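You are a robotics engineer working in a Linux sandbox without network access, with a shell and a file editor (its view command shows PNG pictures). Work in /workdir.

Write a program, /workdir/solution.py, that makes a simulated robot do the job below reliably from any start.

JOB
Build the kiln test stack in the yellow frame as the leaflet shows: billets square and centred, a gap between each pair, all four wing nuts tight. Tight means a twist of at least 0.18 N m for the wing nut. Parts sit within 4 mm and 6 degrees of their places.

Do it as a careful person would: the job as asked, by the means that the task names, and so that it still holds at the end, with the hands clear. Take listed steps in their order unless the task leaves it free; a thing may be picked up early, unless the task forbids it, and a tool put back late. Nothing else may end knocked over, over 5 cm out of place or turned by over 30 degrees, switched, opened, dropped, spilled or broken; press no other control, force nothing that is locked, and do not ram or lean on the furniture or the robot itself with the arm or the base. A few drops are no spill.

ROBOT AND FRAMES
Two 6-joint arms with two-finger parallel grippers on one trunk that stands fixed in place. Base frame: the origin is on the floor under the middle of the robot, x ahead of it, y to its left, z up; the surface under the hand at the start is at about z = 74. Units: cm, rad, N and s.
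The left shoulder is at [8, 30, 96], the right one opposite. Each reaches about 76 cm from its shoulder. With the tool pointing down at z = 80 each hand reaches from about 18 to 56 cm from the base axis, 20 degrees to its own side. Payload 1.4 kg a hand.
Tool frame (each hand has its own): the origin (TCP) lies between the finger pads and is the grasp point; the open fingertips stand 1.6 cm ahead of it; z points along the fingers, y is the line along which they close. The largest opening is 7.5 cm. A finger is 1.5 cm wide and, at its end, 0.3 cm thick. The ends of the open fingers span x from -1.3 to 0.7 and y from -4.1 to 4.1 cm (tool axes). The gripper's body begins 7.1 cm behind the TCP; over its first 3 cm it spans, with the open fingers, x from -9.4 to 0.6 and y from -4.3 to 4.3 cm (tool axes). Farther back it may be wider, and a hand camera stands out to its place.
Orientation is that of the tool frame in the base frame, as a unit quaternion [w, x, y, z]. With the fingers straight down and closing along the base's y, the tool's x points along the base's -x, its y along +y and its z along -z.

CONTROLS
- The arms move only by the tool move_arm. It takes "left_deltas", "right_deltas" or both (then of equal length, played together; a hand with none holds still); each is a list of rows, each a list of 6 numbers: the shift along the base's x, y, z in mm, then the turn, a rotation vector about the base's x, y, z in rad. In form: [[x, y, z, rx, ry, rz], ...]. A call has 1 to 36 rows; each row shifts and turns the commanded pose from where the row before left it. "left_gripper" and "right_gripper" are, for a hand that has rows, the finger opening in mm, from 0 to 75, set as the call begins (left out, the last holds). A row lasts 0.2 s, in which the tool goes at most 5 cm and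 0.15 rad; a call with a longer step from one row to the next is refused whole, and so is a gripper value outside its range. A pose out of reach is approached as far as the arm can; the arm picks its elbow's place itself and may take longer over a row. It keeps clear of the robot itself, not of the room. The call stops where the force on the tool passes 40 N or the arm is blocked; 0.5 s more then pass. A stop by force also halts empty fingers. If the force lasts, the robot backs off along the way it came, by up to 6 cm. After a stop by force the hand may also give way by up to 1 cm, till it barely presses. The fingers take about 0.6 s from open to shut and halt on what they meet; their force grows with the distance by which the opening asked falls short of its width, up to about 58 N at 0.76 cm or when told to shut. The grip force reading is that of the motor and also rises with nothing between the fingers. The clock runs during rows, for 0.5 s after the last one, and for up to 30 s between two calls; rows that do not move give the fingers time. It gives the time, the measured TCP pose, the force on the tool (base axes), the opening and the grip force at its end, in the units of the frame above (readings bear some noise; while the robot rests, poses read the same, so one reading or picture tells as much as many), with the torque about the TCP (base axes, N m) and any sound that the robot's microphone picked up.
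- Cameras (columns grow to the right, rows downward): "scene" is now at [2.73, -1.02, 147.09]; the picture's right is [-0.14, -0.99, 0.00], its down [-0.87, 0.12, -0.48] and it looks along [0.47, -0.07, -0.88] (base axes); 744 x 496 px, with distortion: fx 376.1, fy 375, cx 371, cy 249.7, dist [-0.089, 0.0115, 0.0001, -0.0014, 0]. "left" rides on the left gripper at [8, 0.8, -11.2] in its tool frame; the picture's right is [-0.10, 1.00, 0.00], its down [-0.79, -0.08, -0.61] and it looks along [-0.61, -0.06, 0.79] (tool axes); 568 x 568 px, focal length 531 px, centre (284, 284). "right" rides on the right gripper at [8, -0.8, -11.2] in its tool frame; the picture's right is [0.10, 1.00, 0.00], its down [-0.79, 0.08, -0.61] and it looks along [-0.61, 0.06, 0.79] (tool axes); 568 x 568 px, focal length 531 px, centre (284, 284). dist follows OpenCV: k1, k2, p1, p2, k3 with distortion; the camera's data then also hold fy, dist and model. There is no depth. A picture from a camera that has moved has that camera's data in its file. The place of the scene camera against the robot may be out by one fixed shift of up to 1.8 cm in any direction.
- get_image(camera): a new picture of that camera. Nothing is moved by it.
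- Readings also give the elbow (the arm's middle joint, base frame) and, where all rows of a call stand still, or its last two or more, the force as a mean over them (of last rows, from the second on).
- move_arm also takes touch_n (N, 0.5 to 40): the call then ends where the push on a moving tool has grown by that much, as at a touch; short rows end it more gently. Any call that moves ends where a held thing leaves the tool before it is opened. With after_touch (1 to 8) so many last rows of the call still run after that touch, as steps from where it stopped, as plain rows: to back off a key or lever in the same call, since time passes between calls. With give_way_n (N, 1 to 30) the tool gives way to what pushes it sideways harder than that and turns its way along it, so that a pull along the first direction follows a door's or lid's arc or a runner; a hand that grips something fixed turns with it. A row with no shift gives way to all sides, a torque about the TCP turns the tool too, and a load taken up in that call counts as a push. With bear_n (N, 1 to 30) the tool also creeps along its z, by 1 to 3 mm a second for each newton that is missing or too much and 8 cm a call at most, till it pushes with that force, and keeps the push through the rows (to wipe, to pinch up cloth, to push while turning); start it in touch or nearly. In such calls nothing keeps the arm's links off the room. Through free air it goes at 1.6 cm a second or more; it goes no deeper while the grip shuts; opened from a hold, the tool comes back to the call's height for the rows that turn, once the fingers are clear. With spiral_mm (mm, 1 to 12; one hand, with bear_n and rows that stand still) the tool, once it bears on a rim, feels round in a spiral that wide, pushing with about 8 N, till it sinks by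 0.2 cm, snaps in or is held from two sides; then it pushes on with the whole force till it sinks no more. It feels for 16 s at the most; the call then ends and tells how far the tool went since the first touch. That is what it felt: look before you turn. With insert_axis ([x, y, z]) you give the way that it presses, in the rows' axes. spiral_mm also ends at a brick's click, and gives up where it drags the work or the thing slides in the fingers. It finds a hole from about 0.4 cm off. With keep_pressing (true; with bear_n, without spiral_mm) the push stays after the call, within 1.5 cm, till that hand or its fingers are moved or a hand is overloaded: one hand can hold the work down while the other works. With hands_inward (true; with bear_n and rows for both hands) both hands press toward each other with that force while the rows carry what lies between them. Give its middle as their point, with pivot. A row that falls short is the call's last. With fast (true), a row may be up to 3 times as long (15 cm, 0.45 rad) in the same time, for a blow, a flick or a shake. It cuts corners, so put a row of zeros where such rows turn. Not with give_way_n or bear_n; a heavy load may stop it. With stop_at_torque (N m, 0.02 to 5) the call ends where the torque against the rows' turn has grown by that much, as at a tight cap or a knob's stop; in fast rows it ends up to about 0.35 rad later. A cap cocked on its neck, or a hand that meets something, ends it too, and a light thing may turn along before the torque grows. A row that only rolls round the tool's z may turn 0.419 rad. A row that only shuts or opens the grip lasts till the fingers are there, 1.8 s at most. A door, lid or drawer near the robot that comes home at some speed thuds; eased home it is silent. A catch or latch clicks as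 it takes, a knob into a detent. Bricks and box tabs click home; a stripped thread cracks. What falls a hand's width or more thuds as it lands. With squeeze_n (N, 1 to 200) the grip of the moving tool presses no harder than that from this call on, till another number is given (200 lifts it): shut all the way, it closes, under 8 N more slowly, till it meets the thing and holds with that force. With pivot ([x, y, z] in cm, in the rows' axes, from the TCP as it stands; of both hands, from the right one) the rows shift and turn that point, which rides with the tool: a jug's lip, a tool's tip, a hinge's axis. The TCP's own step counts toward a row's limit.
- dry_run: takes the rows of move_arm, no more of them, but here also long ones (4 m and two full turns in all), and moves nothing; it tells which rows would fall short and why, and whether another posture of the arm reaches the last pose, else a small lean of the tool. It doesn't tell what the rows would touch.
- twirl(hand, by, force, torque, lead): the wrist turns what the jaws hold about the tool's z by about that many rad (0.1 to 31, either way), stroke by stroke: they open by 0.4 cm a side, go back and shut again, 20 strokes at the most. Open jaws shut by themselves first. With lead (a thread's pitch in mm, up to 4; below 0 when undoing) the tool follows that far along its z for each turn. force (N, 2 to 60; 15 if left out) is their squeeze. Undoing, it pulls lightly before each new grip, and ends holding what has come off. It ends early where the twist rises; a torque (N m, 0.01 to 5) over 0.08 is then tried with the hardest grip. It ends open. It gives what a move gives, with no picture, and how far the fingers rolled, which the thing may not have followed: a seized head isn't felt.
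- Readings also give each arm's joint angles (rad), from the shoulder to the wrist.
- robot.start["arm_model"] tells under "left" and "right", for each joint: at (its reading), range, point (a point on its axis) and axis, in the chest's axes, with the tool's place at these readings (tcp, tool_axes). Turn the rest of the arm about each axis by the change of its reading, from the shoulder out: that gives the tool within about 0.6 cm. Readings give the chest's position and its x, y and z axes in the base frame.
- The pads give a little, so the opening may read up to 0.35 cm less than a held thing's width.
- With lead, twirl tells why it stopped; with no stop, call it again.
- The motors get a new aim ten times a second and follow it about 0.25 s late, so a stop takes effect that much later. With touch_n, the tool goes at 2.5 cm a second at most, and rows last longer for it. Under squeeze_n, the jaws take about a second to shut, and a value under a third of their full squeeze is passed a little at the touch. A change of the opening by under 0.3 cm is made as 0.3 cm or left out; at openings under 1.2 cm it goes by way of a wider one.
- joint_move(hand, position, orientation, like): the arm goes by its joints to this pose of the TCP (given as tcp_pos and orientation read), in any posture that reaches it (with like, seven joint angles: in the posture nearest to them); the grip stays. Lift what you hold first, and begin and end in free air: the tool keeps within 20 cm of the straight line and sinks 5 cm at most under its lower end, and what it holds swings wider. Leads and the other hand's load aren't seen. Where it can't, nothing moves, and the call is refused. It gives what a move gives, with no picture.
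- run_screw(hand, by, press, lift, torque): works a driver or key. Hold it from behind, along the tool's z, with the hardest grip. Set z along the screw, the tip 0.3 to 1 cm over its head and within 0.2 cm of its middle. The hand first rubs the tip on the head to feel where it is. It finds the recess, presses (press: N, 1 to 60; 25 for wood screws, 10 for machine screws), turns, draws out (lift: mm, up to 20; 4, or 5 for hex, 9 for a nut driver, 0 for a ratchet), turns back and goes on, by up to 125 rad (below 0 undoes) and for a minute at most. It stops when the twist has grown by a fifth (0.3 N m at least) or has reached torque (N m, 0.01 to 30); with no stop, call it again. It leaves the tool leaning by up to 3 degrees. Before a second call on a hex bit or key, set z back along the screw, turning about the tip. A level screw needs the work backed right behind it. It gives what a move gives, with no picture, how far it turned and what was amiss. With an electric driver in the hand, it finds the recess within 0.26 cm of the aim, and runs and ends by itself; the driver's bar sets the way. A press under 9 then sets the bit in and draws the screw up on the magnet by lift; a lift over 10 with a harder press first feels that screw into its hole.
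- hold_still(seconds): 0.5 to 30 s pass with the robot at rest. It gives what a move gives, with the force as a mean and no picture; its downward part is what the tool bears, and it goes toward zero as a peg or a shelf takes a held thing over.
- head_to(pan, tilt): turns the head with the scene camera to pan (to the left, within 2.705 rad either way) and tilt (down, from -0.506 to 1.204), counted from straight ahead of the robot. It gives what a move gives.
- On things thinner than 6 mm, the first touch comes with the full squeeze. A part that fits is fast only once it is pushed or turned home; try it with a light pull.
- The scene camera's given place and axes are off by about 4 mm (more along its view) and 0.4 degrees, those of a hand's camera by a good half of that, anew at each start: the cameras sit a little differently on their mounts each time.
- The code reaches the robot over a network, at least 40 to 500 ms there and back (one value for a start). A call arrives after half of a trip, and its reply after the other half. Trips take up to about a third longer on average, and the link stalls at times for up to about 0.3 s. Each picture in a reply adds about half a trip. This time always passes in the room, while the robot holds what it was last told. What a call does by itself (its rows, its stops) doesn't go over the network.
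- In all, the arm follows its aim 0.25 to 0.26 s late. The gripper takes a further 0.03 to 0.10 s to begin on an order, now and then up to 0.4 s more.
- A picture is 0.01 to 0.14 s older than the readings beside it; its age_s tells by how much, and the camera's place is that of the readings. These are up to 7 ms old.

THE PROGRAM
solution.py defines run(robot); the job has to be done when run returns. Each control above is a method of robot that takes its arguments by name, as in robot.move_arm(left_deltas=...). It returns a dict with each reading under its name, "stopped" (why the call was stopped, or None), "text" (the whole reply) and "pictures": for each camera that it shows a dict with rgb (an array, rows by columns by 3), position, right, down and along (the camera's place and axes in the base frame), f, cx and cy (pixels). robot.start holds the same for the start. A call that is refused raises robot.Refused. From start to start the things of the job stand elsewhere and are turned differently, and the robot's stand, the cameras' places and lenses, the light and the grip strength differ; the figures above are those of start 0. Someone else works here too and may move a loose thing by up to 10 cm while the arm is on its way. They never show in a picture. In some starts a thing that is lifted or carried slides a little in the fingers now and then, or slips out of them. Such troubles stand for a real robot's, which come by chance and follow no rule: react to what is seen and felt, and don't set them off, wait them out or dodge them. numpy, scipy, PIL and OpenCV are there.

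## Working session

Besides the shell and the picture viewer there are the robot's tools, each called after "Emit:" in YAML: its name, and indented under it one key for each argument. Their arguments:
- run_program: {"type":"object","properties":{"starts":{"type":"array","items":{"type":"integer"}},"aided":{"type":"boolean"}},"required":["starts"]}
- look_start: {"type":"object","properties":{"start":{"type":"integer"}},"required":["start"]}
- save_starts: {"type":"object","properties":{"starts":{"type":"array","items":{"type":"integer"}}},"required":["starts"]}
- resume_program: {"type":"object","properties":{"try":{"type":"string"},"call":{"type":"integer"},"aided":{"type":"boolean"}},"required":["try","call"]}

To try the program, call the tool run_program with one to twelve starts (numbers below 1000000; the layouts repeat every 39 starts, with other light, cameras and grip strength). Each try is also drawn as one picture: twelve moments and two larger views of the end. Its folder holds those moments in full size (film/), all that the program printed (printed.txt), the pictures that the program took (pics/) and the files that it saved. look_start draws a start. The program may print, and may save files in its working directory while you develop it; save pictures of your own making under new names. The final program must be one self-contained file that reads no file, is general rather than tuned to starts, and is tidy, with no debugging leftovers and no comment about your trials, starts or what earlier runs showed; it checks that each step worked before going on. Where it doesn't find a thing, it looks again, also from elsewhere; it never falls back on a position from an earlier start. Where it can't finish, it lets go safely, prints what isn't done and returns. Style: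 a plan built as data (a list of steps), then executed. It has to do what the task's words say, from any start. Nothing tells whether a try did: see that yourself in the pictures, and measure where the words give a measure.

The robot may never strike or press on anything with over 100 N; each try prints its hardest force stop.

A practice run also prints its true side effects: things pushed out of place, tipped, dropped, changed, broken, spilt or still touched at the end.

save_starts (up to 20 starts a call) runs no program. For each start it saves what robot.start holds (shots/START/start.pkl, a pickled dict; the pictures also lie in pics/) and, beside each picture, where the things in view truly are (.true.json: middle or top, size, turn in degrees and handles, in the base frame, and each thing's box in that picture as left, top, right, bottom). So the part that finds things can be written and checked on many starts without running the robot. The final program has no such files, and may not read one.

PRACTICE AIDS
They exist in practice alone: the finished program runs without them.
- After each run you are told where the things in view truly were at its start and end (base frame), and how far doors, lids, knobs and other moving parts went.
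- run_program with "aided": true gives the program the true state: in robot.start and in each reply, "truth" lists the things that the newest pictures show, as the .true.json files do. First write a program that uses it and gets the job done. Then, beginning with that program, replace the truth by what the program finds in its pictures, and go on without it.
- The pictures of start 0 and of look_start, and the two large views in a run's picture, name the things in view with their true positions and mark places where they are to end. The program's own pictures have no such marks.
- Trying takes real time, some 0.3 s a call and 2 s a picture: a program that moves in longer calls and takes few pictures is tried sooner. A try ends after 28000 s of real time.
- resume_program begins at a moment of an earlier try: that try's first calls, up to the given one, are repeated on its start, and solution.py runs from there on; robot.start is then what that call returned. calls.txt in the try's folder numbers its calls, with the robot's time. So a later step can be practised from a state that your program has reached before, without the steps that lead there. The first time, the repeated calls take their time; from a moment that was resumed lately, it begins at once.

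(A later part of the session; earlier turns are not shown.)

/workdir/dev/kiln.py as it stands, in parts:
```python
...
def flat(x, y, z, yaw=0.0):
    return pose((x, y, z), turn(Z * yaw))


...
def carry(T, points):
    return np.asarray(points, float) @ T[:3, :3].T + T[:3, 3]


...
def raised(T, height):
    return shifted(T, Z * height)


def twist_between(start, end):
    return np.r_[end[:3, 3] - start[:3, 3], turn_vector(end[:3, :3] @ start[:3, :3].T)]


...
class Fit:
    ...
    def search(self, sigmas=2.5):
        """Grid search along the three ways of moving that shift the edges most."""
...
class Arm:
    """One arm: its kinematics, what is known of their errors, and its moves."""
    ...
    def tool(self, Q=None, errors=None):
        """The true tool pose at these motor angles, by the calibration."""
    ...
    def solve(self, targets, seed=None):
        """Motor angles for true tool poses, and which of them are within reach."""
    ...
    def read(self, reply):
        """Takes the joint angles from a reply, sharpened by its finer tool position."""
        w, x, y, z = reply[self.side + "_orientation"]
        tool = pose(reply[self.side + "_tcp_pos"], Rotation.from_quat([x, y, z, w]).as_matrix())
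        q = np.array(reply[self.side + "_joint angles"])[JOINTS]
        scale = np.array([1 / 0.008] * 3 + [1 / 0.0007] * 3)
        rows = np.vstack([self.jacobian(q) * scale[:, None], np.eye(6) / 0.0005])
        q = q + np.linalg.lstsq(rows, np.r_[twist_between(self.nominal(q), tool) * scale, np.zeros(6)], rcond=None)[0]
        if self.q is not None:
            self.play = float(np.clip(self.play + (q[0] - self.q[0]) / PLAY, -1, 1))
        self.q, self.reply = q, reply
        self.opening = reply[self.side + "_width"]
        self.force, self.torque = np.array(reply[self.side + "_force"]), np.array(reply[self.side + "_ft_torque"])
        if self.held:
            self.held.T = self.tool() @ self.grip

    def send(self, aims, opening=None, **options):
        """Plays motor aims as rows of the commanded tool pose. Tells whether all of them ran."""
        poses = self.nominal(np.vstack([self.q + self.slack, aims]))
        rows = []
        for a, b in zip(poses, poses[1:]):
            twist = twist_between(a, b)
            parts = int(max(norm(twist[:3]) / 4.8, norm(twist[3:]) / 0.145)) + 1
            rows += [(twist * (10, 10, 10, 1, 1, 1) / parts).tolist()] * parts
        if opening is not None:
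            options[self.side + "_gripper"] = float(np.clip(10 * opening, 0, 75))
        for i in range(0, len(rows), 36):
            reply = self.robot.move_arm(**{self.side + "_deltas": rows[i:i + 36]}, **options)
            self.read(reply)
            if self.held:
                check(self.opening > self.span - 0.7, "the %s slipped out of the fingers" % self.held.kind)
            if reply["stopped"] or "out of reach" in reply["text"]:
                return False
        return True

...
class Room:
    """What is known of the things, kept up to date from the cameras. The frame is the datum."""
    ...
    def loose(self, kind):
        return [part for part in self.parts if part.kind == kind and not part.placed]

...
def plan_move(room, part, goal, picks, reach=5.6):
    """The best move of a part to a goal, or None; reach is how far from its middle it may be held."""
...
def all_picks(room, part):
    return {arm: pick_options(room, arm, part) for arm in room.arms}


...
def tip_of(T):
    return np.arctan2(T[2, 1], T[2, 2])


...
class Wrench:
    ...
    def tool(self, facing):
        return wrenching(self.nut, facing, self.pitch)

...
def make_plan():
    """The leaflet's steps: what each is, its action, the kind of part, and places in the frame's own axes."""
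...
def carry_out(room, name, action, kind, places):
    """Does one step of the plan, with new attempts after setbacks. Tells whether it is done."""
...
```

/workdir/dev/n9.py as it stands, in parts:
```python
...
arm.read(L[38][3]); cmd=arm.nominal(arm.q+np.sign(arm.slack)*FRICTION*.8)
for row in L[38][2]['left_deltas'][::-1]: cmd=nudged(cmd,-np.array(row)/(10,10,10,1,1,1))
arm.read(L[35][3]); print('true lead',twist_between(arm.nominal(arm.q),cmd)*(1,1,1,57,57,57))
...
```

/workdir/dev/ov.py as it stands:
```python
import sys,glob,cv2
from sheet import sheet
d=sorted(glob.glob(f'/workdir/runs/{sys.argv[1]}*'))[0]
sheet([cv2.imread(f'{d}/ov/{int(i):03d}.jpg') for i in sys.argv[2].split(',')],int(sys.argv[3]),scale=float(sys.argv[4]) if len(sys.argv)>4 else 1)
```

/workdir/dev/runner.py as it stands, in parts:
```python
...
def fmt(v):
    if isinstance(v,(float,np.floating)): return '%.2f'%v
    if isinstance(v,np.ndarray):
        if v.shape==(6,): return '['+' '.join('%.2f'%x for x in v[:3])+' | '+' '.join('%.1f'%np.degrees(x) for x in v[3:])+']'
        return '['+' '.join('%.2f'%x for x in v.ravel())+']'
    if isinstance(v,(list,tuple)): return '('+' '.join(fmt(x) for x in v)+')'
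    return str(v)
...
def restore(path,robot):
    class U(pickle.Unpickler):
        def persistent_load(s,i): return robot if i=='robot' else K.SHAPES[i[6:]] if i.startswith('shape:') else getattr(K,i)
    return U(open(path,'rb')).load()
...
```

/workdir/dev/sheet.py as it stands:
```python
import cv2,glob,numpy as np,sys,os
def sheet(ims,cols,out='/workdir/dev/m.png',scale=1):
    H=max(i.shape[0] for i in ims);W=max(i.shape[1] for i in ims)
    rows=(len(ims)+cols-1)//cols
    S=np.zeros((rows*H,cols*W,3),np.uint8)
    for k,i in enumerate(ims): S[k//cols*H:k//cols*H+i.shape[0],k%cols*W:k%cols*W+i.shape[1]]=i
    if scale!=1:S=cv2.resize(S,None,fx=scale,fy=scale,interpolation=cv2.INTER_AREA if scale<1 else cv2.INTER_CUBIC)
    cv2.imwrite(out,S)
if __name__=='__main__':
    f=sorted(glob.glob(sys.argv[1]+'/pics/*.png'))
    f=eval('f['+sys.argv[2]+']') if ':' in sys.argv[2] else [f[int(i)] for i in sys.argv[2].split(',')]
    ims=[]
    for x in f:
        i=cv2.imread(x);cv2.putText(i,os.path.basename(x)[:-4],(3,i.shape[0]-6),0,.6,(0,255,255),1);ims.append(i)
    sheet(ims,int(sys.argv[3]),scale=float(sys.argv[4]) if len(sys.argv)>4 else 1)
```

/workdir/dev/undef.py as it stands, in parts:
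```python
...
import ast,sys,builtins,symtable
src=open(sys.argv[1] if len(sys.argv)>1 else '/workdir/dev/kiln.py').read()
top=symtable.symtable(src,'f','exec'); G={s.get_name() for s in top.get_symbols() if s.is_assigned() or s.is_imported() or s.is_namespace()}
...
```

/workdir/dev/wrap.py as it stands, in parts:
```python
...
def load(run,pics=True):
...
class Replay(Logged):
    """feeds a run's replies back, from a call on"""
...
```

```bash
cd /workdir; n(){ grep -v -E ' (settle|scene|CHECKPOINT) ' runs/031_start$1/notes.txt | cut -c1-${2:-125}; }; n 49 | sed -n '3,14p'; echo; n 46 | sed -n '3,38p' | grep -v survey; grep survey runs/031_start46/notes.txt | sed -n '1p;$p' | cut -c1-520
```

```text
8 fit left (frame) 0.79 598 4.49 [-1.12 0.97 0.54 | 2.0 -2.3 2.7]
10 fit left (frame) 0.84 654 6.63 [0.31 0.52 0.31 | -0.5 0.4 -0.5]
12 fit left (frame) 0.89 557 3.10 [0.05 0.07 -0.17 | 0.1 -0.1 -0.0]
14 fit left (frame) 0.93 407 1.96 [0.03 0.04 -0.08 | 0.1 -0.0 0.1]
16 fit left (frame) 0.92 665 1.16 [-0.00 0.02 -0.05 | 0.0 0.0 0.0]
18 fit left (frame) 0.91 566 4.42 [-0.09 0.01 0.03 | -0.1 0.1 -0.1]
21 fit right (frame) 0.65 361 2.24 [-1.25 0.11 0.69 | 2.8 -2.4 2.0]
23 fit right (frame) 0.64 399 28.18 [-0.47 1.26 -0.17 | -2.4 -1.1 -1.2]
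25 fit right (frame) 0.64 481 28.33 [-0.01 0.30 -0.46 | -0.8 -0.6 -0.6]
27 fit right (frame) 0.80 516 40.17 [0.67 0.39 0.05 | -1.2 0.4 -0.1]
29 fit right (frame) 0.48 319 14.42 [0.16 0.20 -0.12 | -1.1 0.2 0.2]
31 fit right (frame) 0.50 371 7.13 [-0.03 0.31 0.01 | -0.7 -0.2 0.1]

9 fit left (frame) 0.64 493 1.48 [-0.56 -0.22 0.22 | 0.8 -1.5 -2.5]
11 fit left (frame) 0.88 658 17.13 [-0.56 -0.76 -0.69 | 0.5 -0.0 0.2]
13 fit left (frame) 0.72 525 5.54 [-0.14 0.10 -0.42 | 0.4 0.1 -0.1]
15 fit left (frame) 0.80 492 4.66 [-0.20 -0.00 -0.07 | 0.1 -0.2 -0.0]
17 fit left (frame) 0.75 521 2.69 [-0.15 0.00 -0.02 | -0.0 -0.1 0.0]
19 fit left (frame) 0.84 604 22.31 [-0.32 -0.11 -0.11 | -0.3 -0.1 -0.1]
23 fit right (frame) 0.42 318 7.26 [1.84 0.56 -1.77 | -1.4 2.3 5.8]
25 fit right (frame) 0.37 233 0.88 [-0.30 0.89 0.41 | -0.6 0.5 1.7]
27 fit right (frame) 0.40 253 1.57 [0.29 0.90 0.24 | -0.9 1.7 2.4]
29 fit right (frame) 0.35 212 0.89 [-0.29 0.75 0.39 | -0.6 0.4 2.1]
31 fit right (frame) 0.41 264 1.50 [0.30 0.81 0.23 | -0.8 1.6 2.5]
33 fit right (frame) 0.37 221 0.90 [-0.32 0.70 0.33 | -0.6 0.3 2.2]
35 fit right (frame) 0.40 260 1.68 [0.33 0.88 0.27 | -0.9 1.7 2.4]
37 fit right (frame) 0.38 236 0.84 [-0.35 0.70 0.16 | -0.5 0.3 2.2]
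39 fit right (frame) 0.37 238 1.07 [0.05 0.92 0.16 | -0.9 1.4 1.9]
41 fit right (frame) 0.41 248 1.31 [-0.32 0.62 0.20 | -0.8 -0.1 2.9]
43 fit right (frame) 0.38 249 1.19 [0.14 0.86 0.15 | -0.8 1.5 2.3]
45 fit right (frame) 0.38 232 1.13 [-0.40 0.71 0.03 | -0.8 -0.0 2.5]
45 TROUBLE find the parts the right hand's camera doesn't make out the frame
57 fit right (frame) 0.32 133 1.86 [-0.39 -0.08 -1.82 | -1.3 0.6 0.7]
57 searched (sticker) <3>
60 fit left (frame) 0.78 169 2.62 [-0.10 0.01 -0.03 | 0.0 0.0 -0.0]
60 searched (sticker) <4>
63 fit right (frame) 0.92 189 4.96 [-1.04 -0.56 0.52 | -2.3 0.6 4.5]
63 searched (sticker) <5>
73 fit left (frame) 0.89 688 3.31 [-0.03 -0.06 -0.13 | 0.1 0.0 0.1]
75 fit left (frame) 0.81 607 2.61 [-0.03 -0.00 -0.07 | -0.0 0.0 0.1]
77 fit left (frame) 0.88 665 3.11 [-0.04 -0.06 -0.01 | -0.1 -0.0 -0.0]
79 fit left (frame) 0.85 572 13.17 [0.05 0.08 0.04 | 0.0 -0.2 0.2]
81 fit left (frame) 0.86 656 4.00 [-0.07 -0.03 -0.02 | 0.1 0.0 -0.1]
83 fit left (frame) 0.85 648 1.29 [-0.04 0.00 -0.01 | 0.1 -0.0 0.0]
87 fit right (frame) 0.75 519 2.82 [-0.33 -0.09 0.24 | -0.6 -1.2 0.2]
89 fit right (frame) 0.87 651 6.50 [0.14 0.90 -0.18 | -0.4 0.1 0.0]
91 fit right (frame) 0.83 595 1.39 [0.02 -0.01 -0.07 | -0.2 0.0 -0.1]
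7 survey ((red [38.10 -41.90] -4) (red [34.10 2.60] 3) (green [38.00 -32.80] 176) (green [36.20 20.50] 5) (blue [39.10 -50.90] 0) (blue [35.50 11.90] 1) (sticker [51.40 12.50] 91) (sticker [57.70 11.80] 88) (sticker [53.10 -45.60] 91) (bar [62.00 -21.30] 88) (bar [56.40 -11.10] 95) (nut [73.20 -59.50] 0) (nut [35.90 -61.00] 0) (nut [49.20 -59.60] 0) (nut [26.90 31.80] 0)) <1>
394 survey ((blue [39.10 -50.80] 0) (blue [35.50 11.80] 1) (bar [61.80 -21.20] 89) (bar [56.30 -11.10] 94) (nut [73.00 -59.30] 0) (nut [35.90 -60.90] 0) (nut [49.20 -59.40] 0) (nut [26.80 31.60] 0)) <75>
```

```bash
cd /workdir; n(){ grep -v -E ' (scene|CHECKPOINT|survey|searched|fit) ' runs/031_start$1/notes.txt | cut -c1-${2:-110}; }; n 41 | sed -n '24,70p' | grep -v settle; cat > dev/stops.py <<'EOF'
import sys,glob; sys.path.insert(0,'/workdir/dev')
from wrap import *
for d in sorted(glob.glob(f'/workdir/runs/{sys.argv[1]}*')):
    s,L=load(d)
    for n,name,k,r,t in L:
        if name=='move_arm' and not r['text'].startswith('time') and (r['stopped'] or 'reach' in r['text'] or 'clear' in r['text']):
            h='left' if 'left_deltas' in k else 'right'
            print(d[-8:],n,len(k[h+'_deltas']),r['text'].split('time:')[0][:200].replace('\n',' '),r[h+'_tcp_pos'],r[h+'_width'])
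EOF
python dev/stops.py 031
```

```text
93 TROUBLE lay a red billet the place is out of reach with this grip
111 move red right 4.00 [52.31 -15.53] [-0.49 0.00 0.65] 0.66 6.90
113 found red True [52.41 -15.54 75.50] 3.30 <21>
117 closed 5.15 [-1.10 -1.10 1.10]
119 held red (0.91 251) [-0.06 0.01 -0.12 | -0.4 0.0 0.2] <22>
119 TROUBLE lay a red billet the place is out of reach with this grip
136 move red right 5.64 [52.10 -15.35] [-0.49 0.00 0.65] 0.66 6.90
140 found red True [52.15 -15.40 75.50] 3.99 <27>
143 closed 5.15 [-1.00 -0.30 0.40]
145 held red (0.92 256) [0.01 0.01 -0.04 | -0.4 -0.0 -0.0] <28>
147 held red (0.87 242) [0.04 -0.02 -0.02 | -0.0 -0.0 -0.2] <29>
147 TROUBLE lay a red billet the red met something
165 move red right 5.65 [51.76 -15.45] [-0.49 0.00 0.65] 0.66 6.90
167 found red True [51.84 -15.47 75.50] 3.86 <34>
170 closed 5.18 [-1.00 -0.40 1.40]
172 held red (0.93 250) [-0.10 0.01 -0.13 | -0.4 0.1 0.1] <35>
172 TROUBLE lay a red billet the place is out of reach with this grip
189 move red right 7.90 [51.55 -15.47] [-0.49 0.00 0.65] 0.66 6.90
193 found red True [51.62 -15.49 75.50] 4.05 <40>
197 closed 5.15 [0.20 -0.60 1.20]
199 held red (0.90 249) [0.02 0.01 -0.02 | -0.4 -0.0 -0.1] <41>
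201 held red (0.92 257) [0.04 -0.01 -0.02 | 0.0 -0.0 -0.1] <42>
201 TROUBLE lay a red billet the red met something
```

```bash
cd /workdir; cat > dev/stops.py <<'EOF'
import sys,glob; sys.path.insert(0,'/workdir/dev')
from wrap import *
for d in sorted(glob.glob(f'/workdir/runs/{sys.argv[1]}*')):
    s,L=load(d)
    for n,name,k,r,t in L:
        if name=='move_arm' and (r['stopped'] or 'reach' in r['text'] or 'clear' in r['text']):
            h='left' if 'left_deltas' in k else 'right'
            print(d[-8:],n,len(k[h+'_deltas']),(r['stopped'] or r['text'][-200:])[:150].replace('\n',' '),r[h+'_tcp_pos'],r[h+'_width'])
EOF
python dev/stops.py 031; cd dev; python - <<'EOF'
from dbg import *
from wrap import *
import runner as R
room=R.restore('/workdir/runs/031_start41/ck_0.pkl',None)
a=room.arms[1]; print(a.limits.T)
part=room.loose('red')[0]; part.T=flat(52.63,-15.54,75.5,np.radians(4))
goal=room.frame.T@flat(3.7,0,4.1,np.pi/2)
m=plan_move(room,part,goal,all_picks(room,part))
for h in (0,6,15): print(a.solve(raised(m.goal@m.grip,h)))
print(a.solve(part.T@m.grip))
EOF
```

```text
_start42 83 25 stopped in row 10 (left hand): the held thing left the tool; the commanded pose is now the measured one [56.35, 17.56, 87.06] 0.0
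_start49 91 6 stopped in row 6 (right hand): the force on the tool passed its limit at 40 N (the readings are from after the stop); the commanded pose is now the me [29.1, 11.88, 75.93] 6.88
_start54 621 2 stopped in row 2 (right hand): it sank and bears again, or is held from two sides; the commanded pose is now the measured one [55.79, -7.51, 92.9] 3.89
_start54 690 14 stopped in row 7 (right hand): the held thing left the tool; the commanded pose is now the measured one [55.82, -7.73, 91.86] 1.47
_start54 784 2 stopped in row 2 (right hand): it sank and bears again, or is held from two sides; the commanded pose is now the measured one [39.61, -6.99, 92.36] 3.87
_start54 910 1 stopped in row 1 (right hand): the force on the tool passed its limit at 40 N (the readings are from after the stop); the commanded pose is now the me [37.26, -42.33, 77.28] 4.18
_start57 189 30 stopped in row 5 (right hand): the held thing left the tool; the commanded pose is now the measured one [35.59, -15.3, 83.42] 0.0
_start57 199 7 stopped in row 7 (right hand): the held thing left the tool; the commanded pose is now the measured one [31.53, -17.22, 79.45] 0.0
_start57 477 2 stopped in row 2 (left hand): it sank and bears again, or is held from two sides; the commanded pose is now the measured one [46.29, 6.89, 91.83] 3.88
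_start57 653 2 stopped in row 2 (right hand): it sank and bears again, or is held from two sides; the commanded pose is now the measured one [46.04, -7.18, 91.9] 3.88
_start57 711 14 stopped in row 5 (right hand): the held thing left the tool; the commanded pose is now the measured one [46.02, -7.16, 90.82] 1.47
_start57 749 29 stopped in row 23 (right hand): the held thing left the tool; the commanded pose is now the measured one [33.08, -13.2, 92.89] 0.0
[[-2.53 -1.49  0.5  -1.49  0.08 -2.01]
 [ 2.97  2.01  3.    1.49  3.06  2.01]]
(array([ 0.68,  1.05,  1.07,  0.55,  1.07, -0.74]), array(True))
(array([ 0.68,  0.98,  0.96,  0.73,  1.07, -0.75]), array(True))
(array([ 0.68,  1.01,  0.54,  1.12,  1.07, -0.75]), array(True))
(array([ 0.33,  0.72,  1.89, -0.12,  1.73,  0.23]), array(True))
```

```bash
cd /workdir; n(){ grep -v -E ' (scene|CHECKPOINT|survey|searched|fit|settle) ' runs/031_start$1/notes.txt | cut -c1-${2:-110}; }; n 42 | awk '$1>=70 && $1<=100'; grep survey runs/031_start42/notes.txt | sed -n '2p' | cut -c1-400; echo; n 57 | awk '$1>=180 && $1<=222'; grep -h ' held ' runs/031*/notes.txt | awk '{gsub(/[][()|]/,""); if (($6*$6+$8*$8>0.09 || $10*$10>9) && $4>0.6) print}'
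```

```text
72 overseen red (0.93 162) [-0.01 -0.15 0.00 | 0.0 -0.0 -0.4] <12>
72 overseen red (0.98 165) [0.02 0.04 0.00 | -0.0 -0.0 0.2] <13>
72 placed red [-0.07 -0.15] 0.46
72 placed red [-0.09 -0.08] 0.01
72 STEP 4 thread on a sticker
72 move sticker left 1.59 [57.37 24.31] [2.44 -0.00 1.11] 0.30 3.90
75 found sticker True [57.44 24.47 74.80] 87.38 <14>
80 closed 2.11 [1.10 0.30 -0.70]
82 held sticker (0.92 183) [-0.06 0.01 0.07 | -0.4 0.0 0.4] <15>
83 TROUBLE thread on a sticker the sticker slipped out of the fingers
87 move sticker right 2.65 [63.17 -38.14] [-2.53 0.00 1.11] 0.42 3.90
89 found sticker True [63.38 -38.19 74.80] 30.66 <17>
94 closed 2.11 [-0.90 0.40 -0.60]
96 held sticker (0.92 168) [-0.07 -0.02 0.04 | -0.1 0.0 -0.3] <18>
98 held sticker (0.91 169) [-0.01 0.00 0.01 | -0.1 0.1 0.1] <19>
87 survey ((green [43.80 -23.00] 3) (green [44.60 32.00] 3) (blue [40.50 -41.30] 2) (blue [41.90 22.30] -2) (sticker [72.20 28.90] 137) (sticker [63.20 -38.10] 31) (sticker [48.20 -17.10] 0) (sticker [75.70 -15.10] 90) (bar [69.60 -1.00] 83) (bar [62.30 -10.80] 91) (nut [58.10 13.10] 0) (nut [48.10 -51.50] 0) (nut [36.20 -47.70] 0) (nut [55.60 43.10] 0)) <16>

183 found green True [34.95 -14.91 75.20] 1.76 <44>
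186 closed 5.14 [-0.80 0.50 2.20]
188 held green (0.95 265) [0.02 -0.00 -0.03 | -0.2 -0.1 -0.2] <45>
189 TROUBLE lay a green billet the green slipped out of the fingers
193 move green right 3.11 [34.73 -15.61] [-3.54 0.00 0.95] 0.30 6.90
195 found green True [34.83 -15.60 75.20] 7.39 <47>
198 closed 5.14 [-0.70 0.00 0.10]
199 TROUBLE lay a green billet the green slipped out of the fingers
203 move green right 3.12 [34.30 -15.62] [-4.52 0.00 0.91] 0.15 6.90
205 found green True [34.43 -15.61 75.20] 7.35 <49>
208 closed 5.14 [-0.80 -0.90 -0.40]
210 held green (0.81 175) [-0.06 0.02 0.00 | 0.1 -0.1 -0.0] <50>
212 held green (0.85 187) [0.00 0.01 -0.03 | -0.5 0.5 0.1] <51>
214 held green (0.82 180) [-0.01 -0.00 0.00 | 0.0 0.1 -0.0] <52>
219 down [0.15 0.02 0.19 | 0.1 -0.5 -0.1] [1.90 3.20 -0.30]
222 found green True [41.75 1.63 82.40] 90.18 <53>
222 placed green [0.04 0.19] 0.12
222 STEP 7 lay a green billet
222 move green left 2.12 [31.71 36.63] [-4.40 0.00 0.84] 0.00 6.90
64 held red 0.72 186 -0.17 -0.03 -0.58  0.1 -0.5 0.1 <10>
450 held nut 0.85 88 -0.67 -0.02 -0.03  -0.1 0.2 0.3 <116>
```

```bash
cd /workdir; n(){ grep -v -E ' (scene|CHECKPOINT|survey|searched|fit|settle) ' runs/031_start$1/notes.txt | cut -c1-${2:-125}; }; n 54 | awk '$1>=668 && $1<=712'; echo; n 57 | awk '$1>=700 && $1<=716'
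```

```text
668 turned 89.93 [-0.07 -0.07 -0.14 | 0.5 0.0 0.4] 1.57 [-2.80 -1.10 -0.40] M 0.06 h 0.37 1383.80 
671 turned 89.90 [0.02 -0.17 0.05 | 0.0 -0.2 0.6] 3.87 [-0.80 1.10 0.00] M 0.06 h 0.34 1392.80 
674 turned 90.58 [-0.13 -0.05 -0.13 | 0.6 0.3 0.3] 1.55 [-3.80 -1.10 0.00] M 0.06 h 0.31 1401.60 
678 turned 89.92 [0.08 -0.13 0.11 | -0.0 0.0 0.4] 3.86 [-1.90 0.60 -0.90] M 0.06 h 0.28 1411.50 
680 turned 90.71 [0.08 -0.04 -0.00 | 0.2 -0.5 0.2] 1.54 [-2.40 -2.00 -0.40] M 0.08 h 0.25 1419.30 
684 turned 89.08 [0.09 -0.16 -0.07 | -0.0 -0.2 0.7] 3.86 [-0.20 0.90 0.50] M 0.02 h 0.22 1429.10 
687 turned 90.47 [-0.17 0.00 -0.14 | 0.6 0.5 0.2] 1.47 [-3.60 -1.80 -0.40] M 0.12 h 0.19 1438.00 
690 turned 31.61 [0.09 -0.51 -0.35 | 0.6 0.3 58.4] 1.47 [-0.20 0.10 -0.10] M 0.03 h 0.16 1445.90 stop
690 TROUBLE run down a wing nut the hand was stopped on the wing nut
695 wrench right 6.27 0.60 -25.10 90.00
698 on rod True 0.43 [-0.00 0.02 0.29] 20.85 expected 0.14 40.83 <154>
702 turned 45.90 [-0.01 0.01 -0.22 | -0.1 0.0 0.4] 1.57 [-4.20 -3.60 0.40] M 0.07 h 0.14 1476.70 
706 turned 90.33 [-0.12 0.13 -0.08 | 0.1 1.0 0.2] 3.89 [-4.50 -2.40 0.00] M 0.07 h 0.13 1486.70 
710 turned 89.31 [-0.00 0.04 0.18 | 0.2 -0.1 0.4] 1.57 [0.10 -1.70 -1.00] M 0.04 h 0.10 1496.60 

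702 turned 90.22 [-0.07 -0.07 -0.00 | 0.1 0.5 0.1] 1.57 [-1.20 -1.50 -0.30] M 0.00 h 0.31 1470.30 
705 turned 89.62 [0.06 -0.11 0.08 | -0.0 -0.0 0.3] 3.88 [-2.50 -0.80 -0.50] M 0.05 h 0.28 1478.20 
708 turned 90.54 [0.01 -0.09 -0.04 | 0.1 0.1 -0.2] 1.50 [-1.00 -2.00 0.60] M 0.01 h 0.25 1486.80 
711 turned 14.64 [0.04 -0.22 -0.08 | 0.2 0.1 75.0] 1.47 [0.60 -0.50 0.00] M 0.02 h 0.21 1493.60 stop
711 TROUBLE run down a wing nut the hand was stopped on the wing nut
716 wrench right 5.08 0.30 -17.45 90.00
```

```bash
cd /workdir; n(){ grep -v -E ' (scene|CHECKPOINT|survey|searched|fit|held) ' runs/031_start$1/notes.txt | cut -c1-${2:-105}; }; grep -n TROUBLE runs/031_start54/notes.txt | cut -c1-60; n 54 | awk '/STEP 1[45]/{p=1} /STEP 16/{p=0} p' | head -70
```

```text
397:464 TROUBLE thread on a bar the bar's holes don't find t
465:549 TROUBLE thread on a bar the bar sticks on the rods
565:690 TROUBLE run down a wing nut the hand was stopped on 
684:845 TROUBLE set on a wing nut the fingers missed the nut
695:858 TROUBLE set on a wing nut the fingers met something
707:871 TROUBLE set on a wing nut the fingers met something
726:896 TROUBLE set on a wing nut the nut isn't where it was
739:912 TROUBLE set on a wing nut the nut doesn't show in th
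748:924 TROUBLE set on a wing nut what looked like a wing nu
757:935 TROUBLE set on a wing nut what looked like a wing nu
352 STEP 14 thread on a bar
352 drag left 16.21 [74.99 8.24 75.80] 1.08 [-15.59 -2.18 -29.64 0.84]
355 found bar True [77.63 16.05 74.90] 72.57 <89>
356 settle 0 0.12
357 poked [0.48 -0.30 -0.02 | -0.7 -1.2 -0.3] [-3.60 1.80 1.60]
359 dragged [0.59 -0.38 -0.18 | -1.1 -2.2 -0.1] [1.10 -0.50 0.70] [-15.59 -2.18 -29.64 0.84]
360 expected [53.54 10.85] 12.55
362 move bar left 1.13 [54.81 10.56] [-0.49 0.00 0.95] 0.66 3.90
364 found bar True [55.06 10.69 74.90] 16.11 <91>
365 settle 0 0.13
368 settle 2 0.14
369 closed 2.16 [0.60 -0.70 -0.40]
379 settle 6 0.22
386 settle 6 0.10
390 settle 3 0.06
391 dipped [-0.04 0.12 -0.11 | 0.9 0.2 0.3] [-1.70 2.20 -2.00]
392 heights [-0.08 -0.14] [-0.05 0.12 -0.11 | 1.1 0.2 0.3]
400 settle 6 0.32
402 settle 1 0.07
403 settle 0 0.07
404 dipped [0.09 0.01 -0.01 | 1.1 -0.4 -0.1] [1.10 -1.00 -1.10]
405 heights [-0.06 0.04] [0.09 0.01 -0.01 | 1.1 -0.4 -0.1]
412 settle 5 0.07
413 settle 0 0.07
414 dipped [0.13 -0.19 0.01 | 1.1 -0.0 -0.1] [-0.40 0.60 2.00]
415 heights [-0.00 0.04] [0.13 -0.19 0.02 | 1.2 -0.1 -0.1]
423 settle 6 0.12
430 settle 6 0.23
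437 settle 6 0.14
438 dipped [0.02 -0.14 -0.01 | 1.3 -0.5 0.2] [0.40 0.60 2.30]
439 heights [-0.04 0.03] [0.02 -0.14 -0.01 | 1.4 -0.2 0.3]
447 settle 6 0.36
454 settle 6 0.17
461 settle 6 0.09
462 dipped [-0.07 -0.10 -0.05 | 1.3 -0.5 -0.3] [-0.40 1.30 -0.40]
463 heights [-0.12 0.03] [-0.07 -0.10 -0.05 | 1.3 -0.5 -0.3]
464 TROUBLE thread on a bar the bar's holes don't find the rods
471 move bar left 2.39 [54.56 10.45] [-0.49 0.00 0.95] 0.66 3.90
473 found bar True [54.86 10.55 74.90] 16.35 <113>
474 settle 0 0.20
477 settle 2 0.09
478 closed 2.16 [-1.10 1.40 -1.20]
487 settle 5 0.05
488 settle 0 0.05
489 dipped [-0.13 0.02 -0.36 | 0.3 1.1 0.3] [-0.60 0.20 -1.30]
490 heights [-0.19 -0.52] [-0.13 0.03 -0.35 | 0.6 1.1 0.3]
496 settle 4 0.06
497 settle 0 0.07
498 dipped [-0.09 0.13 -0.62 | 1.3 0.9 0.4] [-0.90 2.00 -2.10]
499 heights [-0.50 -0.74] [-0.09 0.14 -0.62 | 1.5 0.9 0.4]
500 down [-0.10 -0.03 0.15 | 0.1 -0.1 -0.0] [-0.20 0.00 -1.70]
503 found bar True [47.40 -8.29 87.90] -0.15 <121>
503 placed bar [-0.06 -0.06] 0.15
503 STEP 15 thread on a bar
503 drag left 17.28 [66.03 -3.43 75.80] 0.90 [-4.58 12.34 -12.84 25.82]
505 found bar True [64.14 -11.51 74.90] 75.79 <122>
507 settle 1 0.08
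508 poked [0.52 -0.15 -0.04 | -0.5 -0.9 0.2] [-0.90 1.00 0.10]
510 dragged [0.78 -0.88 -0.06 | -1.2 -2.2 -1.6] [1.90 -0.90 -0.10] [-4.58 12.34 -12.84 25.82]
511 expected [55.96 14.50] 108.85
514 relay left 1.06 [56.68 12.82] [2.44 -0.00 1.01] 0.30 [54.81 10.05] -154.89
516 found bar True [56.76 12.86 74.90] 103.97 <124>
517 settle 0 0.13
520 settle 2 0.14
521 closed 2.16 [-1.80 -0.20 -0.90]
528 settle 1 0.28
529 down [-0.26 -0.21 0.02 | 0.4 0.1 -0.5] [-2.20 1.70 -0.70]
531 move bar right 3.66 [54.81 10.05] [0.49 -0.00 0.95] 0.66 3.90
535 found bar True [54.72 9.98 74.90] -155.43 <128>
536 settle 0 0.05
```

```bash
cd /workdir; n(){ grep -v -E ' (scene|CHECKPOINT|survey|searched|fit) ' runs/031_start$1/notes.txt | cut -c1-${2:-105}; }; n 54 | awk '$1>=538 && $1<=552'; echo; n 54 | awk '$1>=832'; grep -h -E ' (dipped|felt) ' runs/031_start5*/notes.txt | awk '{print $1,$2,$3,$4,$5}' | tr '\n' ';' | tail -c 700
```

```text
538 closed 2.16 [-1.80 -2.00 1.50]
540 held bar (0.92 184) [-0.18 -0.02 0.04 | -0.0 -0.3 -0.0] <129>
542 held bar (0.92 183) [0.01 0.00 -0.01 | -0.2 -0.0 -0.0] <130>
545 settle 3 0.06
546 held bar (0.94 187) [-0.00 -0.00 0.00 | -0.1 0.0 -0.0] <131>
546 settle 0 0.05
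547 dipped [-0.01 -0.02 -0.65 | -0.4 1.3 0.0] [-1.20 0.90 -0.80]
548 held bar (0.92 184) [-0.00 -0.00 0.00 | -0.1 -0.0 -0.0] <132>
548 heights [-0.83 -0.47] [-0.01 -0.03 -0.65 | -0.5 1.3 -0.0]
549 down [0.16 0.03 1.36 | 0.2 -0.8 0.1] [-5.10 0.50 9.10]
549 TROUBLE thread on a bar the bar sticks on the rods

832 held nut (0.94 144) [0.12 -0.00 -0.08 | 0.6 0.0 -0.1] <178>
834 held nut (0.92 141) [0.01 -0.00 -0.01 | -0.0 -0.1 0.1] <179>
835 set down [-0.03 -0.01 0.13 | -0.2 -0.3 0.4] [0.40 -0.20 0.30]
838 found nut True [48.62 -50.31 74.86] 157.05 <180>
838 nut move right 3.67 [48.62 -50.31 74.86] False 1.12 [48.54 -49.45 74.21] 0.24
840 found nut True [48.56 -50.36 74.86] 157.31 <181>
841 settle 0 0.15
844 settle 2 0.71
845 closed 1.02 [-1.50 -0.10 4.00]
845 TROUBLE set on a wing nut the fingers missed the nut
852 nut 0.25 [51.39 -50.92 74.00] 136.26 True <183>
852 nut 0.25 [51.39 -50.92 74.01] 136.32 True <184>
854 nut 0.63 [49.60 -51.17 74.78] 137.12 False <185>
854 nut 0.09 [49.87 -49.10 74.07] 56.81 True <186>
854 nut move right 3.66 [49.56 -51.17 74.86] False -2.02 [46.39 -47.60 74.86] 1.57
856 found nut True [49.25 -51.25 74.86] 137.14 <187>
857 settle 0 0.21
858 TROUBLE set on a wing nut the fingers met something
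865 nut 0.31 [49.47 -51.24 74.75] 136.12 False <189>
865 nut 0.36 [49.56 -51.33 74.78] 137.24 False <190>
867 nut 0.49 [49.56 -51.26 74.79] 134.51 False <191>
867 nut 0.00 <192>
867 nut move right 3.45 [49.53 -51.25 74.86] False 2.15 [40.49 -46.43 74.86] 1.57
869 found nut True [49.40 -51.23 74.86] 137.20 <193>
870 settle 0 0.09
871 TROUBLE set on a wing nut the fingers met something
878 nut 0.47 [49.46 -51.24 74.77] 134.52 False <195>
878 nut 0.00 <196>
878 nut move right 4.00 [49.43 -51.22 74.86] False -1.70 [38.03 -44.02 74.86] 1.57
880 found nut True [49.25 -51.23 74.86] 137.30 <197>
882 settle 1 0.17
885 settle 2 0.42
886 closed 3.87 [-1.10 0.80 5.20]
888 held nut (0.84 113) [-0.22 -0.04 -0.14 | -0.0 -1.4 0.2] <198>
890 held nut (0.93 124) [0.07 0.02 -0.14 | -0.1 -1.1 0.6] <199>
891 set down [0.16 0.06 0.09 | 0.0 -0.9 0.1] [-1.00 0.80 -0.10]
894 found nut True [38.37 -43.72 74.86] -121.77 <200>
894 nut move right 5.07 [38.37 -43.72 74.86] False -0.79 [37.99 -39.87 74.25] 0.29
896 found nut False [38.37 -43.72 74.86] -121.77 <201>
896 TROUBLE set on a wing nut the nut isn't where it was
903 nut 0.53 [38.46 -43.70 74.67] -122.10 False <203>
903 nut 0.10 [36.84 -43.66 74.81] -16.42 False <204>
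903 nut move right 8.99 [38.36 -43.66 74.86] False -0.79 [36.23 -40.37 74.24] 0.29
905 found nut True [38.33 -43.61 74.86] -122.94 <205>
906 settle 0 0.05
909 settle 2 0.56
910 closed 4.18 [0.30 0.00 2.10]
912 held nut (0.09 12) [0.21 0.01 0.41 | -0.1 1.2 -0.0] <206>
912 held nut (0.09 13) [1.23 0.03 0.95 | -0.1 13.9 -0.1] <207>
912 TROUBLE set on a wing nut the nut doesn't show in the fingers
920 nut 0.32 [38.97 -44.52 74.83] -59.65 False <209>
920 nut 0.31 [38.65 -44.62 74.88] -59.45 False <210>
922 nut 0.27 [38.67 -46.30 73.95] 126.41 True <211>
922 nut 0.29 [38.68 -46.36 73.99] 138.60 True <212>
924 nut 0.30 [39.00 -43.15 74.76] -52.91 False <213>
924 nut 0.29 [38.98 -43.10 74.81] -52.97 False <214>
924 TROUBLE set on a wing nut what looked like a wing nut is none
931 nut 0.34 [38.95 -44.64 74.81] -62.74 False <216>
931 nut 0.35 [38.91 -44.64 74.85] -62.09 False <217>
933 nut 0.28 [38.91 -44.78 74.86] -66.88 False <218>
933 nut 0.27 [38.90 -44.73 74.86] -65.50 False <219>
935 nut 0.22 [38.43 -43.57 74.91] -77.75 False <220>
935 nut 0.23 [37.72 -43.79 74.92] -47.91 False <221>
935 TROUBLE set on a wing nut what looked like a wing nut is none
0.13 -0.19 0.01;438 dipped [0.02 -0.14 -0.01;462 dipped [-0.07 -0.10 -0.05;489 dipped [-0.13 0.02 -0.36;498 dipped [-0.09 0.13 -0.62;547 dipped [-0.01 -0.02 -0.65;576 dipped [-0.06 0.07 -0.50;620 dipped [-0.11 -0.02 -0.18;621 felt [0.34 0.11 -0.94;760 dipped [-0.14 0.00 -0.29;761 felt [-0.02 0.00 -0.38;776 dipped [0.06 0.13 -0.67;783 dipped [-0.04 0.01 -0.34;784 felt [0.08 0.09 -0.98;148 dipped [-0.11 0.06 -0.79;174 dipped [-0.14 0.02 -0.69;267 dipped [-0.07 0.05 -0.72;296 dipped [-0.16 -0.13 -1.13;382 dipped [0.03 0.06 -0.92;407 dipped [0.03 -0.06 -0.78;476 dipped [0.01 -0.02 -0.18;477 felt [0.17 0.01 -0.88;591 dipped [0.01 0.19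 -0.96;652 dipped [-0.14 -0.07 -0.18;653 felt [0.20 0.04 -0.85;
```

```bash
cd /workdir/dev; python ov.py 031_start54 181,187,193,197,201,205,209,216 4 0.62
```

```text
(no output)
```

View /workdir/dev/m.png

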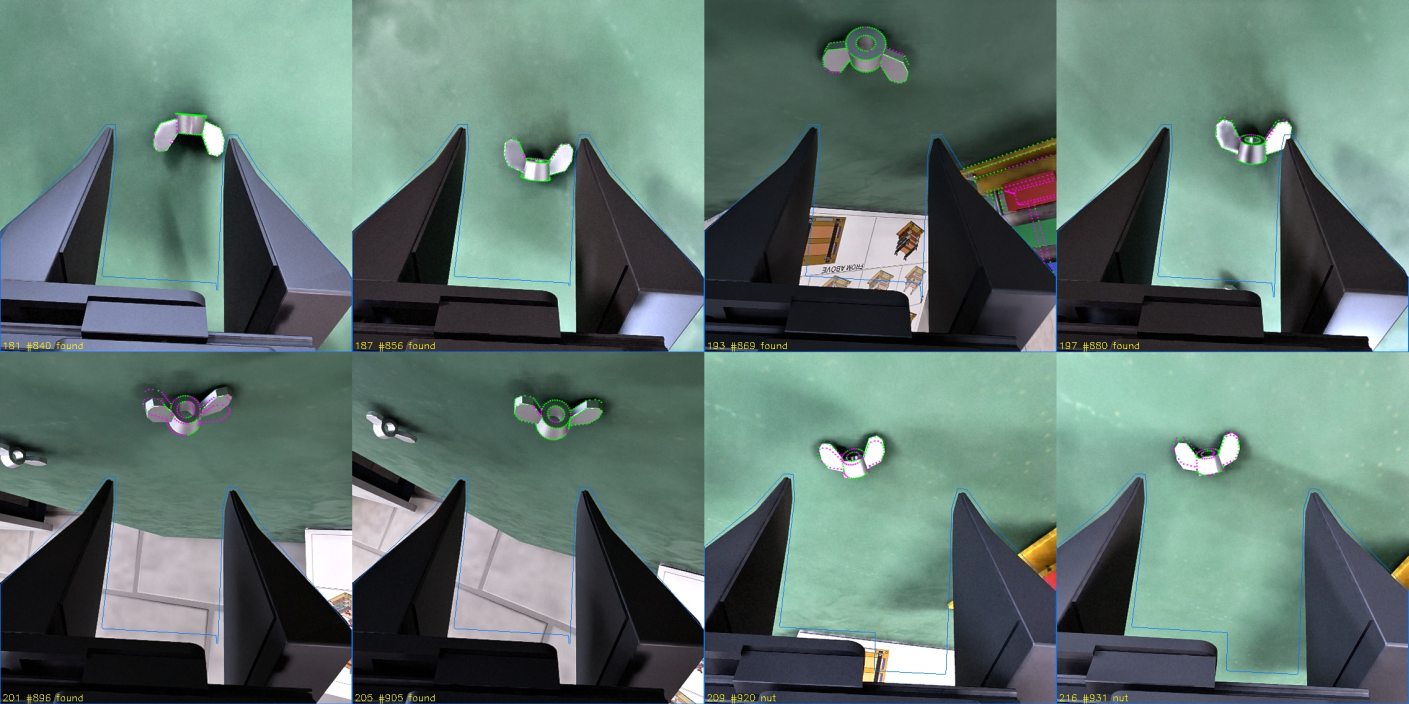

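```bash
cd /workdir/dev; awk '($1>=838 && $1<=871) && /fit/' ../runs/031_start54/notes.txt | cut -c1-100; python - <<'EOF'
from wrap import *
s,L=load('/workdir/runs/031_start54')
for n,name,k,r,t in L:
    if name=='move_arm' and (839<=n<=846 or 855<=n<=859 or 868<=n<=872 or 904<=n<=911):
        print(n,len(k['right_deltas']),np.round(np.sum(k['right_deltas'],0)[:3],1),r['right_tcp_pos'],r['right_force'],r['right_width'],r['right_joint angles'])
EOF
```

```text
838 fit right (nut) 0.95 158 0.08 [0.01 -0.00 0.01 | -0.0 -0.0 -0.0]
840 fit right (nut) 0.90 136 0.00 [0.00 0.00 0.00 | -0.0 -0.0 0.0]
856 fit right (nut) 0.83 118 0.05 [0.01 0.00 0.00 | 0.0 -0.0 -0.0]
869 fit right (frame bar bar) 0.93 76 3.02 [-0.02 -0.01 -0.05 | -0.1 0.0 0.0]
869 fit right (nut) 0.89 156 0.03 [0.00 -0.00 0.01 | 0.0 -0.0 -0.0]
839 12 [-5.9 14.3 -5.4] [49.39, -48.52, 80.38] [0.7, 0.6, -0.3] 5.17 [-0.162, 0.792, 0.0, 1.616, 0.48, 2.033, -1.342]
841 6 [  2.3  -0.6 -34.4] [49.62, -48.59, 77.97] [-0.8, 0.1, 0.7] 5.17 [-0.162, 0.857, 0.0, 1.611, 0.422, 2.037, -1.351]
842 5 [ -0.7   2.2 -20.8] [49.95, -48.56, 76.69] [-0.7, 1.0, 2.4] 5.17 [-0.161, 0.89, 0.0, 1.609, 0.379, 2.037, -1.349]
843 1 [-4.  -1.5 -4.6] [49.89, -48.57, 76.62] [-1.2, 1.0, 3.8] 5.17 [-0.155, 0.897, 0.0, 1.607, 0.377, 2.058, -1.344]
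844 1 [-2.8  0.5 -5.7] [49.84, -48.64, 76.57] [-2.1, 1.0, 5.5] 5.15 [-0.154, 0.904, 0.0, 1.602, 0.38, 2.066, -1.342]
845 1 [0. 0. 0.] [49.65, -48.57, 76.15] [-1.5, -0.1, 4.0] 1.02 [-0.152, 0.915, 0.0, 1.604, 0.377, 2.072, -1.333]
846 1 [2.2 0.3 6.4] [49.69, -48.53, 76.22] [-0.8, 0.3, 2.5] 1.02 [-0.152, 0.913, 0.0, 1.604, 0.375, 2.073, -1.333]
855 34 [ 11.8 -10.2 -20.9] [50.67, -51.28, 81.3] [2.0, 0.0, -0.1] 5.15 [-0.689, 1.185, 0.0, 0.833, 1.29, 1.058, 1.593]
857 7 [ -7.5  -3.3 -35.1] [49.94, -51.56, 78.0] [0.3, 0.3, 0.4] 5.15 [-0.703, 1.22, 0.0, 0.897, 1.204, 1.061, 1.599]
858 5 [  5.2   0.9 -12.3] [50.39, -51.71, 77.27] [-1.7, 1.1, 2.4] 5.14 [-0.7, 1.25, 0.0, 0.864, 1.194, 1.059, 1.592]
859 1 [ 1.3 -1.9  7.2] [50.45, -51.86, 77.35] [-2.5, 2.5, 0.4] 5.15 [-0.702, 1.253, 0.0, 0.857, 1.196, 1.058, 1.592]
868 18 [ 15.3 -22.3 -11.8] [50.99, -51.48, 80.66] [1.3, -1.0, 0.4] 5.2 [-0.586, 1.035, 0.0, 1.004, 1.056, 0.899, -1.346]
870 6 [ -3.7  -0.9 -35.2] [50.84, -51.72, 78.15] [-1.9, 1.9, -0.2] 5.2 [-0.597, 1.246, 0.0, 0.702, 1.283, 0.881, -1.414]
871 5 [  0.9  -3.2 -19.5] [50.91, -51.96, 77.0] [0.1, 0.6, 2.8] 5.18 [-0.6, 1.269, 0.0, 0.703, 1.255, 0.881, -1.419]
872 1 [-0.4  1.9  5.1] [50.88, -51.91, 77.04] [-0.7, 0.4, -0.1] 5.2 [-0.6, 1.269, 0.0, 0.702, 1.26, 0.88, -1.419]
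904 13 [-1.9 -2.3 -7.7] [36.97, -42.36, 81.38] [0.9, 0.0, -0.8] 5.18 [-0.188, 0.169, 0.0, 2.658, -0.471, 1.979, 0.061]
906 7 [  2.4   1.6 -34.1] [36.88, -42.16, 78.09] [-1.2, 0.3, 0.9] 5.18 [-0.148, 0.354, 0.0, 2.667, -0.646, 2.056, 0.068]
907 5 [  1.2   1.9 -16.1] [37.03, -42.11, 77.29] [-6.3, 3.6, 10.9] 5.14 [-0.136, 0.407, 0.0, 2.66, -0.689, 2.077, 0.066]
908 1 [-1.1  0.3 -6.3] [37.01, -42.14, 77.2] [-10.1, 8.2, 20.4] 5.12 [-0.131, 0.419, 0.0, 2.665, -0.716, 2.087, 0.058]
909 1 [-0.9  0.2 -4.8] [37.02, -42.15, 77.15] [-13.1, 8.7, 23.9] 5.1 [-0.133, 0.421, 0.0, 2.665, -0.717, 2.084, 0.058]
910 1 [0. 0. 0.] [37.26, -42.33, 77.28] [0.3, 0.0, 2.1] 4.18 [-0.133, 0.426, 0.0, 2.66, -0.728, 2.093, 0.054]
911 7 [ 2.3 -0.2 41.3] [37.06, -41.97, 80.84] [-1.0, -0.6, -0.7] 4.19 [-0.127, 0.225, 0.0, 2.655, -0.517, 2.082, 0.059]
```

```bash
cd /workdir/dev; cp kiln.py ../runs/kiln031.py; grep CHECKPOINT ../runs/031_start54/notes.txt | tail -2; cat > rp.py <<'EOF'
"""replays a run from a checkpoint: rp.go(run, ck, hook)"""
from dbg import *
from wrap import *
import runner as R, re
def go(run,ck,hook=None,notes=False,until=10**9):
    d=glob.glob(f'/workdir/runs/{run}*')[0]
    n=int(re.search(r'CHECKPOINT %s call (\d+)'%ck,open(d+'/notes.txt').read()).group(1)) if ck is not None else 0
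    rb=Replay(d,n); rb.L=rb.L[:until]
    room=R.restore(d+f'/ck_{ck}.pkl',rb) if ck is not None else K.Room(rb)
    if notes: K.note=lambda *v,**k: print(rb.n,' '.join(R.fmt(x) for x in v)[:150])
    if hook: hook(room,rb)
    try:
        for step in K.make_plan()[(ck+1 if ck is not None else 0):]:
            if not K.carry_out(room,*step): break
    except End as e: print(e)
    return room
EOF
cat > t1.py <<'EOF'
import rp; from dbg import *
def hook(room,rb):
    rd=K.Arm.read; pk=K.pick; cur=[None]
    def pick(room,move):
        cur[0]=move
        try: pk(room,move)
        finally: cur[0]=None
    K.pick=pick
    def read(s,r):
        rd(s,r)
        if cur[0] and s is cur[0].arm:
            m=cur[0]; T=s.tool(); W=m.part.T@m.grip
            print(rb.n,'off tool axes',W[:3,:3].T@(T[:3,3]-W[:3,3]),'z %.2f'%(T[2,3]-W[2,3]),'rot',np.degrees(W[:3,:3].T@twist_between(W,T)[3:]).round(1),'tips z',carry(T,[(x,y*2.7,1.5) for x in(-.47,.63) for y in(-1,1)])[:,2]-74,'tip %.0f roll %.0f'%(np.degrees(tip_of(m.part.T)),np.degrees(m.part.T[2,0])))
    K.Arm.read=read
rp.go('031_start54',19,hook,until=911)
EOF
python t1.py
```

```text
788 CHECKPOINT 18 call 788 t 1657.40
822 CHECKPOINT 19 call 822 t 1808.60
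825 off tool axes [-1.45 -0.09 -4.27] z 4.51 rot [-0.2 -0.   0.2] tips z [5.03 5.03 4.71 4.7 ] tip 90 roll -0
827 off tool axes [-0.56 -0.04 -1.69] z 1.78 rot [-0.3 -0.  -0.1] tips z [2.29 2.31 1.97 1.99] tip 90 roll -0
828 off tool axes [-0.1  -0.11 -0.16] z 0.18 rot [ 0.1 -0.   0.2] tips z [0.7  0.7  0.38 0.38] tip 90 roll -0
829 off tool axes [-0.01 -0.05  0.15] z -0.14 rot [ 0.  -0.3  0.1] tips z [0.38 0.39 0.05 0.06] tip 90 roll -0
830 off tool axes [-0.05 -0.06  0.12] z -0.10 rot [ 0.  -0.3  0.1] tips z [0.43 0.43 0.1  0.1 ] tip 90 roll -0
831 off tool axes [-0.05 -0.    0.12] z -0.10 rot [ 0.  -0.3  0.1] tips z [3.17 3.22 2.85 2.9 ] tip 90 roll 1
839 off tool axes [ 1.97 -1.16 -3.78] z 4.41 rot [-0.4 -0.3 -0. ] tips z [5.44 3.84 5.9  4.29] tip 90 roll -17
841 off tool axes [ 0.84 -0.65 -1.68] z 1.99 rot [0.4 0.  0.1] tips z [3.01 1.43 3.47 1.89] tip 90 roll -16
842 off tool axes [ 0.13 -0.54 -0.56] z 0.69 rot [ 0.9 -0.2  0.4] tips z [1.74 0.11 2.2  0.56] tip 90 roll -16
843 off tool axes [ 0.13 -0.5  -0.52] z 0.65 rot [1.2 1.  0.3] tips z [1.72 0.06 2.19 0.54] tip 90 roll -16
844 off tool axes [ 0.18 -0.48 -0.45] z 0.60 rot [1.1 1.5 0.3] tips z [1.67 0.02 2.15 0.5 ] tip 90 roll -16
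845 off tool axes [ 0.05 -0.17 -0.15] z 0.20 rot [0.9 1.9 0.4] tips z [ 1.26 -0.37  1.75  0.11] tip 90 roll -16
set on a wing nut: the fingers missed the nut
855 off tool axes [ 2.26 -1.33 -3.96] z 4.74 rot [-0.2 -0.  -0.9] tips z [5.71 4.24 6.17 4.71] tip 90 roll 16
857 off tool axes [ 0.52 -0.58 -1.25] z 1.46 rot [ 0.3 -0.   0.5] tips z [2.47 0.92 2.93 1.38] tip 90 roll 16
858 off tool axes [ 0.33  0.08 -0.69] z 0.71 rot [-0.3  0.1 -0.2] tips z [1.68 0.21 2.14 0.67] tip 90 roll 16
set on a wing nut: the fingers met something
868 off tool axes [-2.52  0.92 -3.28] z 4.23 rot [ 0.3 -0.1 -0.2] tips z [4.46 5.49 3.85 4.88] tip 89 roll 11
870 off tool axes [-1.03  0.54 -1.48] z 1.89 rot [ 0.3 -0.1 -0.1] tips z [1.88 3.4  1.28 2.8 ] tip 89 roll 16
871 off tool axes [-0.34 -0.01 -0.67] z 0.72 rot [ 0.6 -0.2 -0.4] tips z [0.72 2.22 0.12 1.61] tip 89 roll 16
set on a wing nut: the fingers met something
879 off tool axes [ 0.52 -1.47 -3.17] z 3.44 rot [ 2.1  0.2 -0. ] tips z [4.43 3.15 4.59 3.31] tip 89 roll 12
881 off tool axes [ 0.26 -0.19 -2.16] z 2.15 rot [-1.3  0.1  0. ] tips z [3.14 1.83 3.3  2.  ] tip 89 roll 15
882 off tool axes [ 0.35 -0.38 -1.79] z 1.85 rot [-0.5  0.7  0. ] tips z [2.88 1.5  3.06 1.67] tip 89 roll 15
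883 off tool axes [ 0.02 -0.29 -0.48] z 0.53 rot [ 0.2  0.1 -0.1] tips z [1.6  0.16 1.77 0.32] tip 89 roll 15
884 off tool axes [ 0.02 -0.26 -0.43] z 0.48 rot [ 0.2  0.1 -0.1] tips z [1.55 0.1  1.71 0.26] tip 89 roll 15
885 off tool axes [ 0.14 -0.17 -0.35] z 0.40 rot [-0.3  0.8 -0. ] tips z [1.44 0.04 1.61 0.22] tip 89 roll 15
886 off tool axes [ 0.13 -0.16 -0.22] z 0.27 rot [-0.3  1.   0. ] tips z [ 1.31 -0.09  1.49  0.09] tip 89 roll 15
887 off tool axes [ 0.13 -0.   -0.22] z 0.23 rot [-0.3  1.   0. ] tips z [2.89 1.44 3.05 1.59] tip 90 roll 16
895 off tool axes [-3.26 -0.39 -3.37] z 4.70 rot [ 0.3 -0.4  0.2] tips z [5.64 5.45 4.86 4.67] tip 90 roll 2
set on a wing nut: the nut isn't where it was
904 off tool axes [-3.2  -1.25 -3.12] z 4.64 rot [0.  0.1 0.1] tips z [6.18 4.78 5.44 4.03] tip 90 roll 15
906 off tool axes [-0.95 -0.5  -0.99] z 1.46 rot [ 0.  -0.3  0.2] tips z [3.16 1.46 2.42 0.72] tip 90 roll 18
907 off tool axes [-0.53 -0.14 -0.4 ] z 0.67 rot [ 0.8 -0.6 -0.4] tips z [ 2.42  0.64  1.68 -0.1 ] tip 90 roll 18
908 off tool axes [-0.46 -0.14 -0.32] z 0.57 rot [ 1.2 -1.1 -0.8] tips z [ 2.36  0.52  1.62 -0.22] tip 90 roll 18
909 off tool axes [-0.44 -0.08 -0.29] z 0.51 rot [ 1.  -1.1 -0.8] tips z [ 2.3   0.47  1.56 -0.27] tip 90 roll 18
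910 off tool axes [-0.73 -0.12 -0.16] z 0.63 rot [ 1.4 -1.7 -0.7] tips z [ 2.44  0.6   1.69 -0.15] tip 90 roll 18
911 off tool axes [-0.73  0.05 -0.15] z 0.57 rot [ 1.4 -1.7 -0.7] tips z [6.02 4.22 5.27 3.47] tip 89 roll 18
end of log at get_image
```

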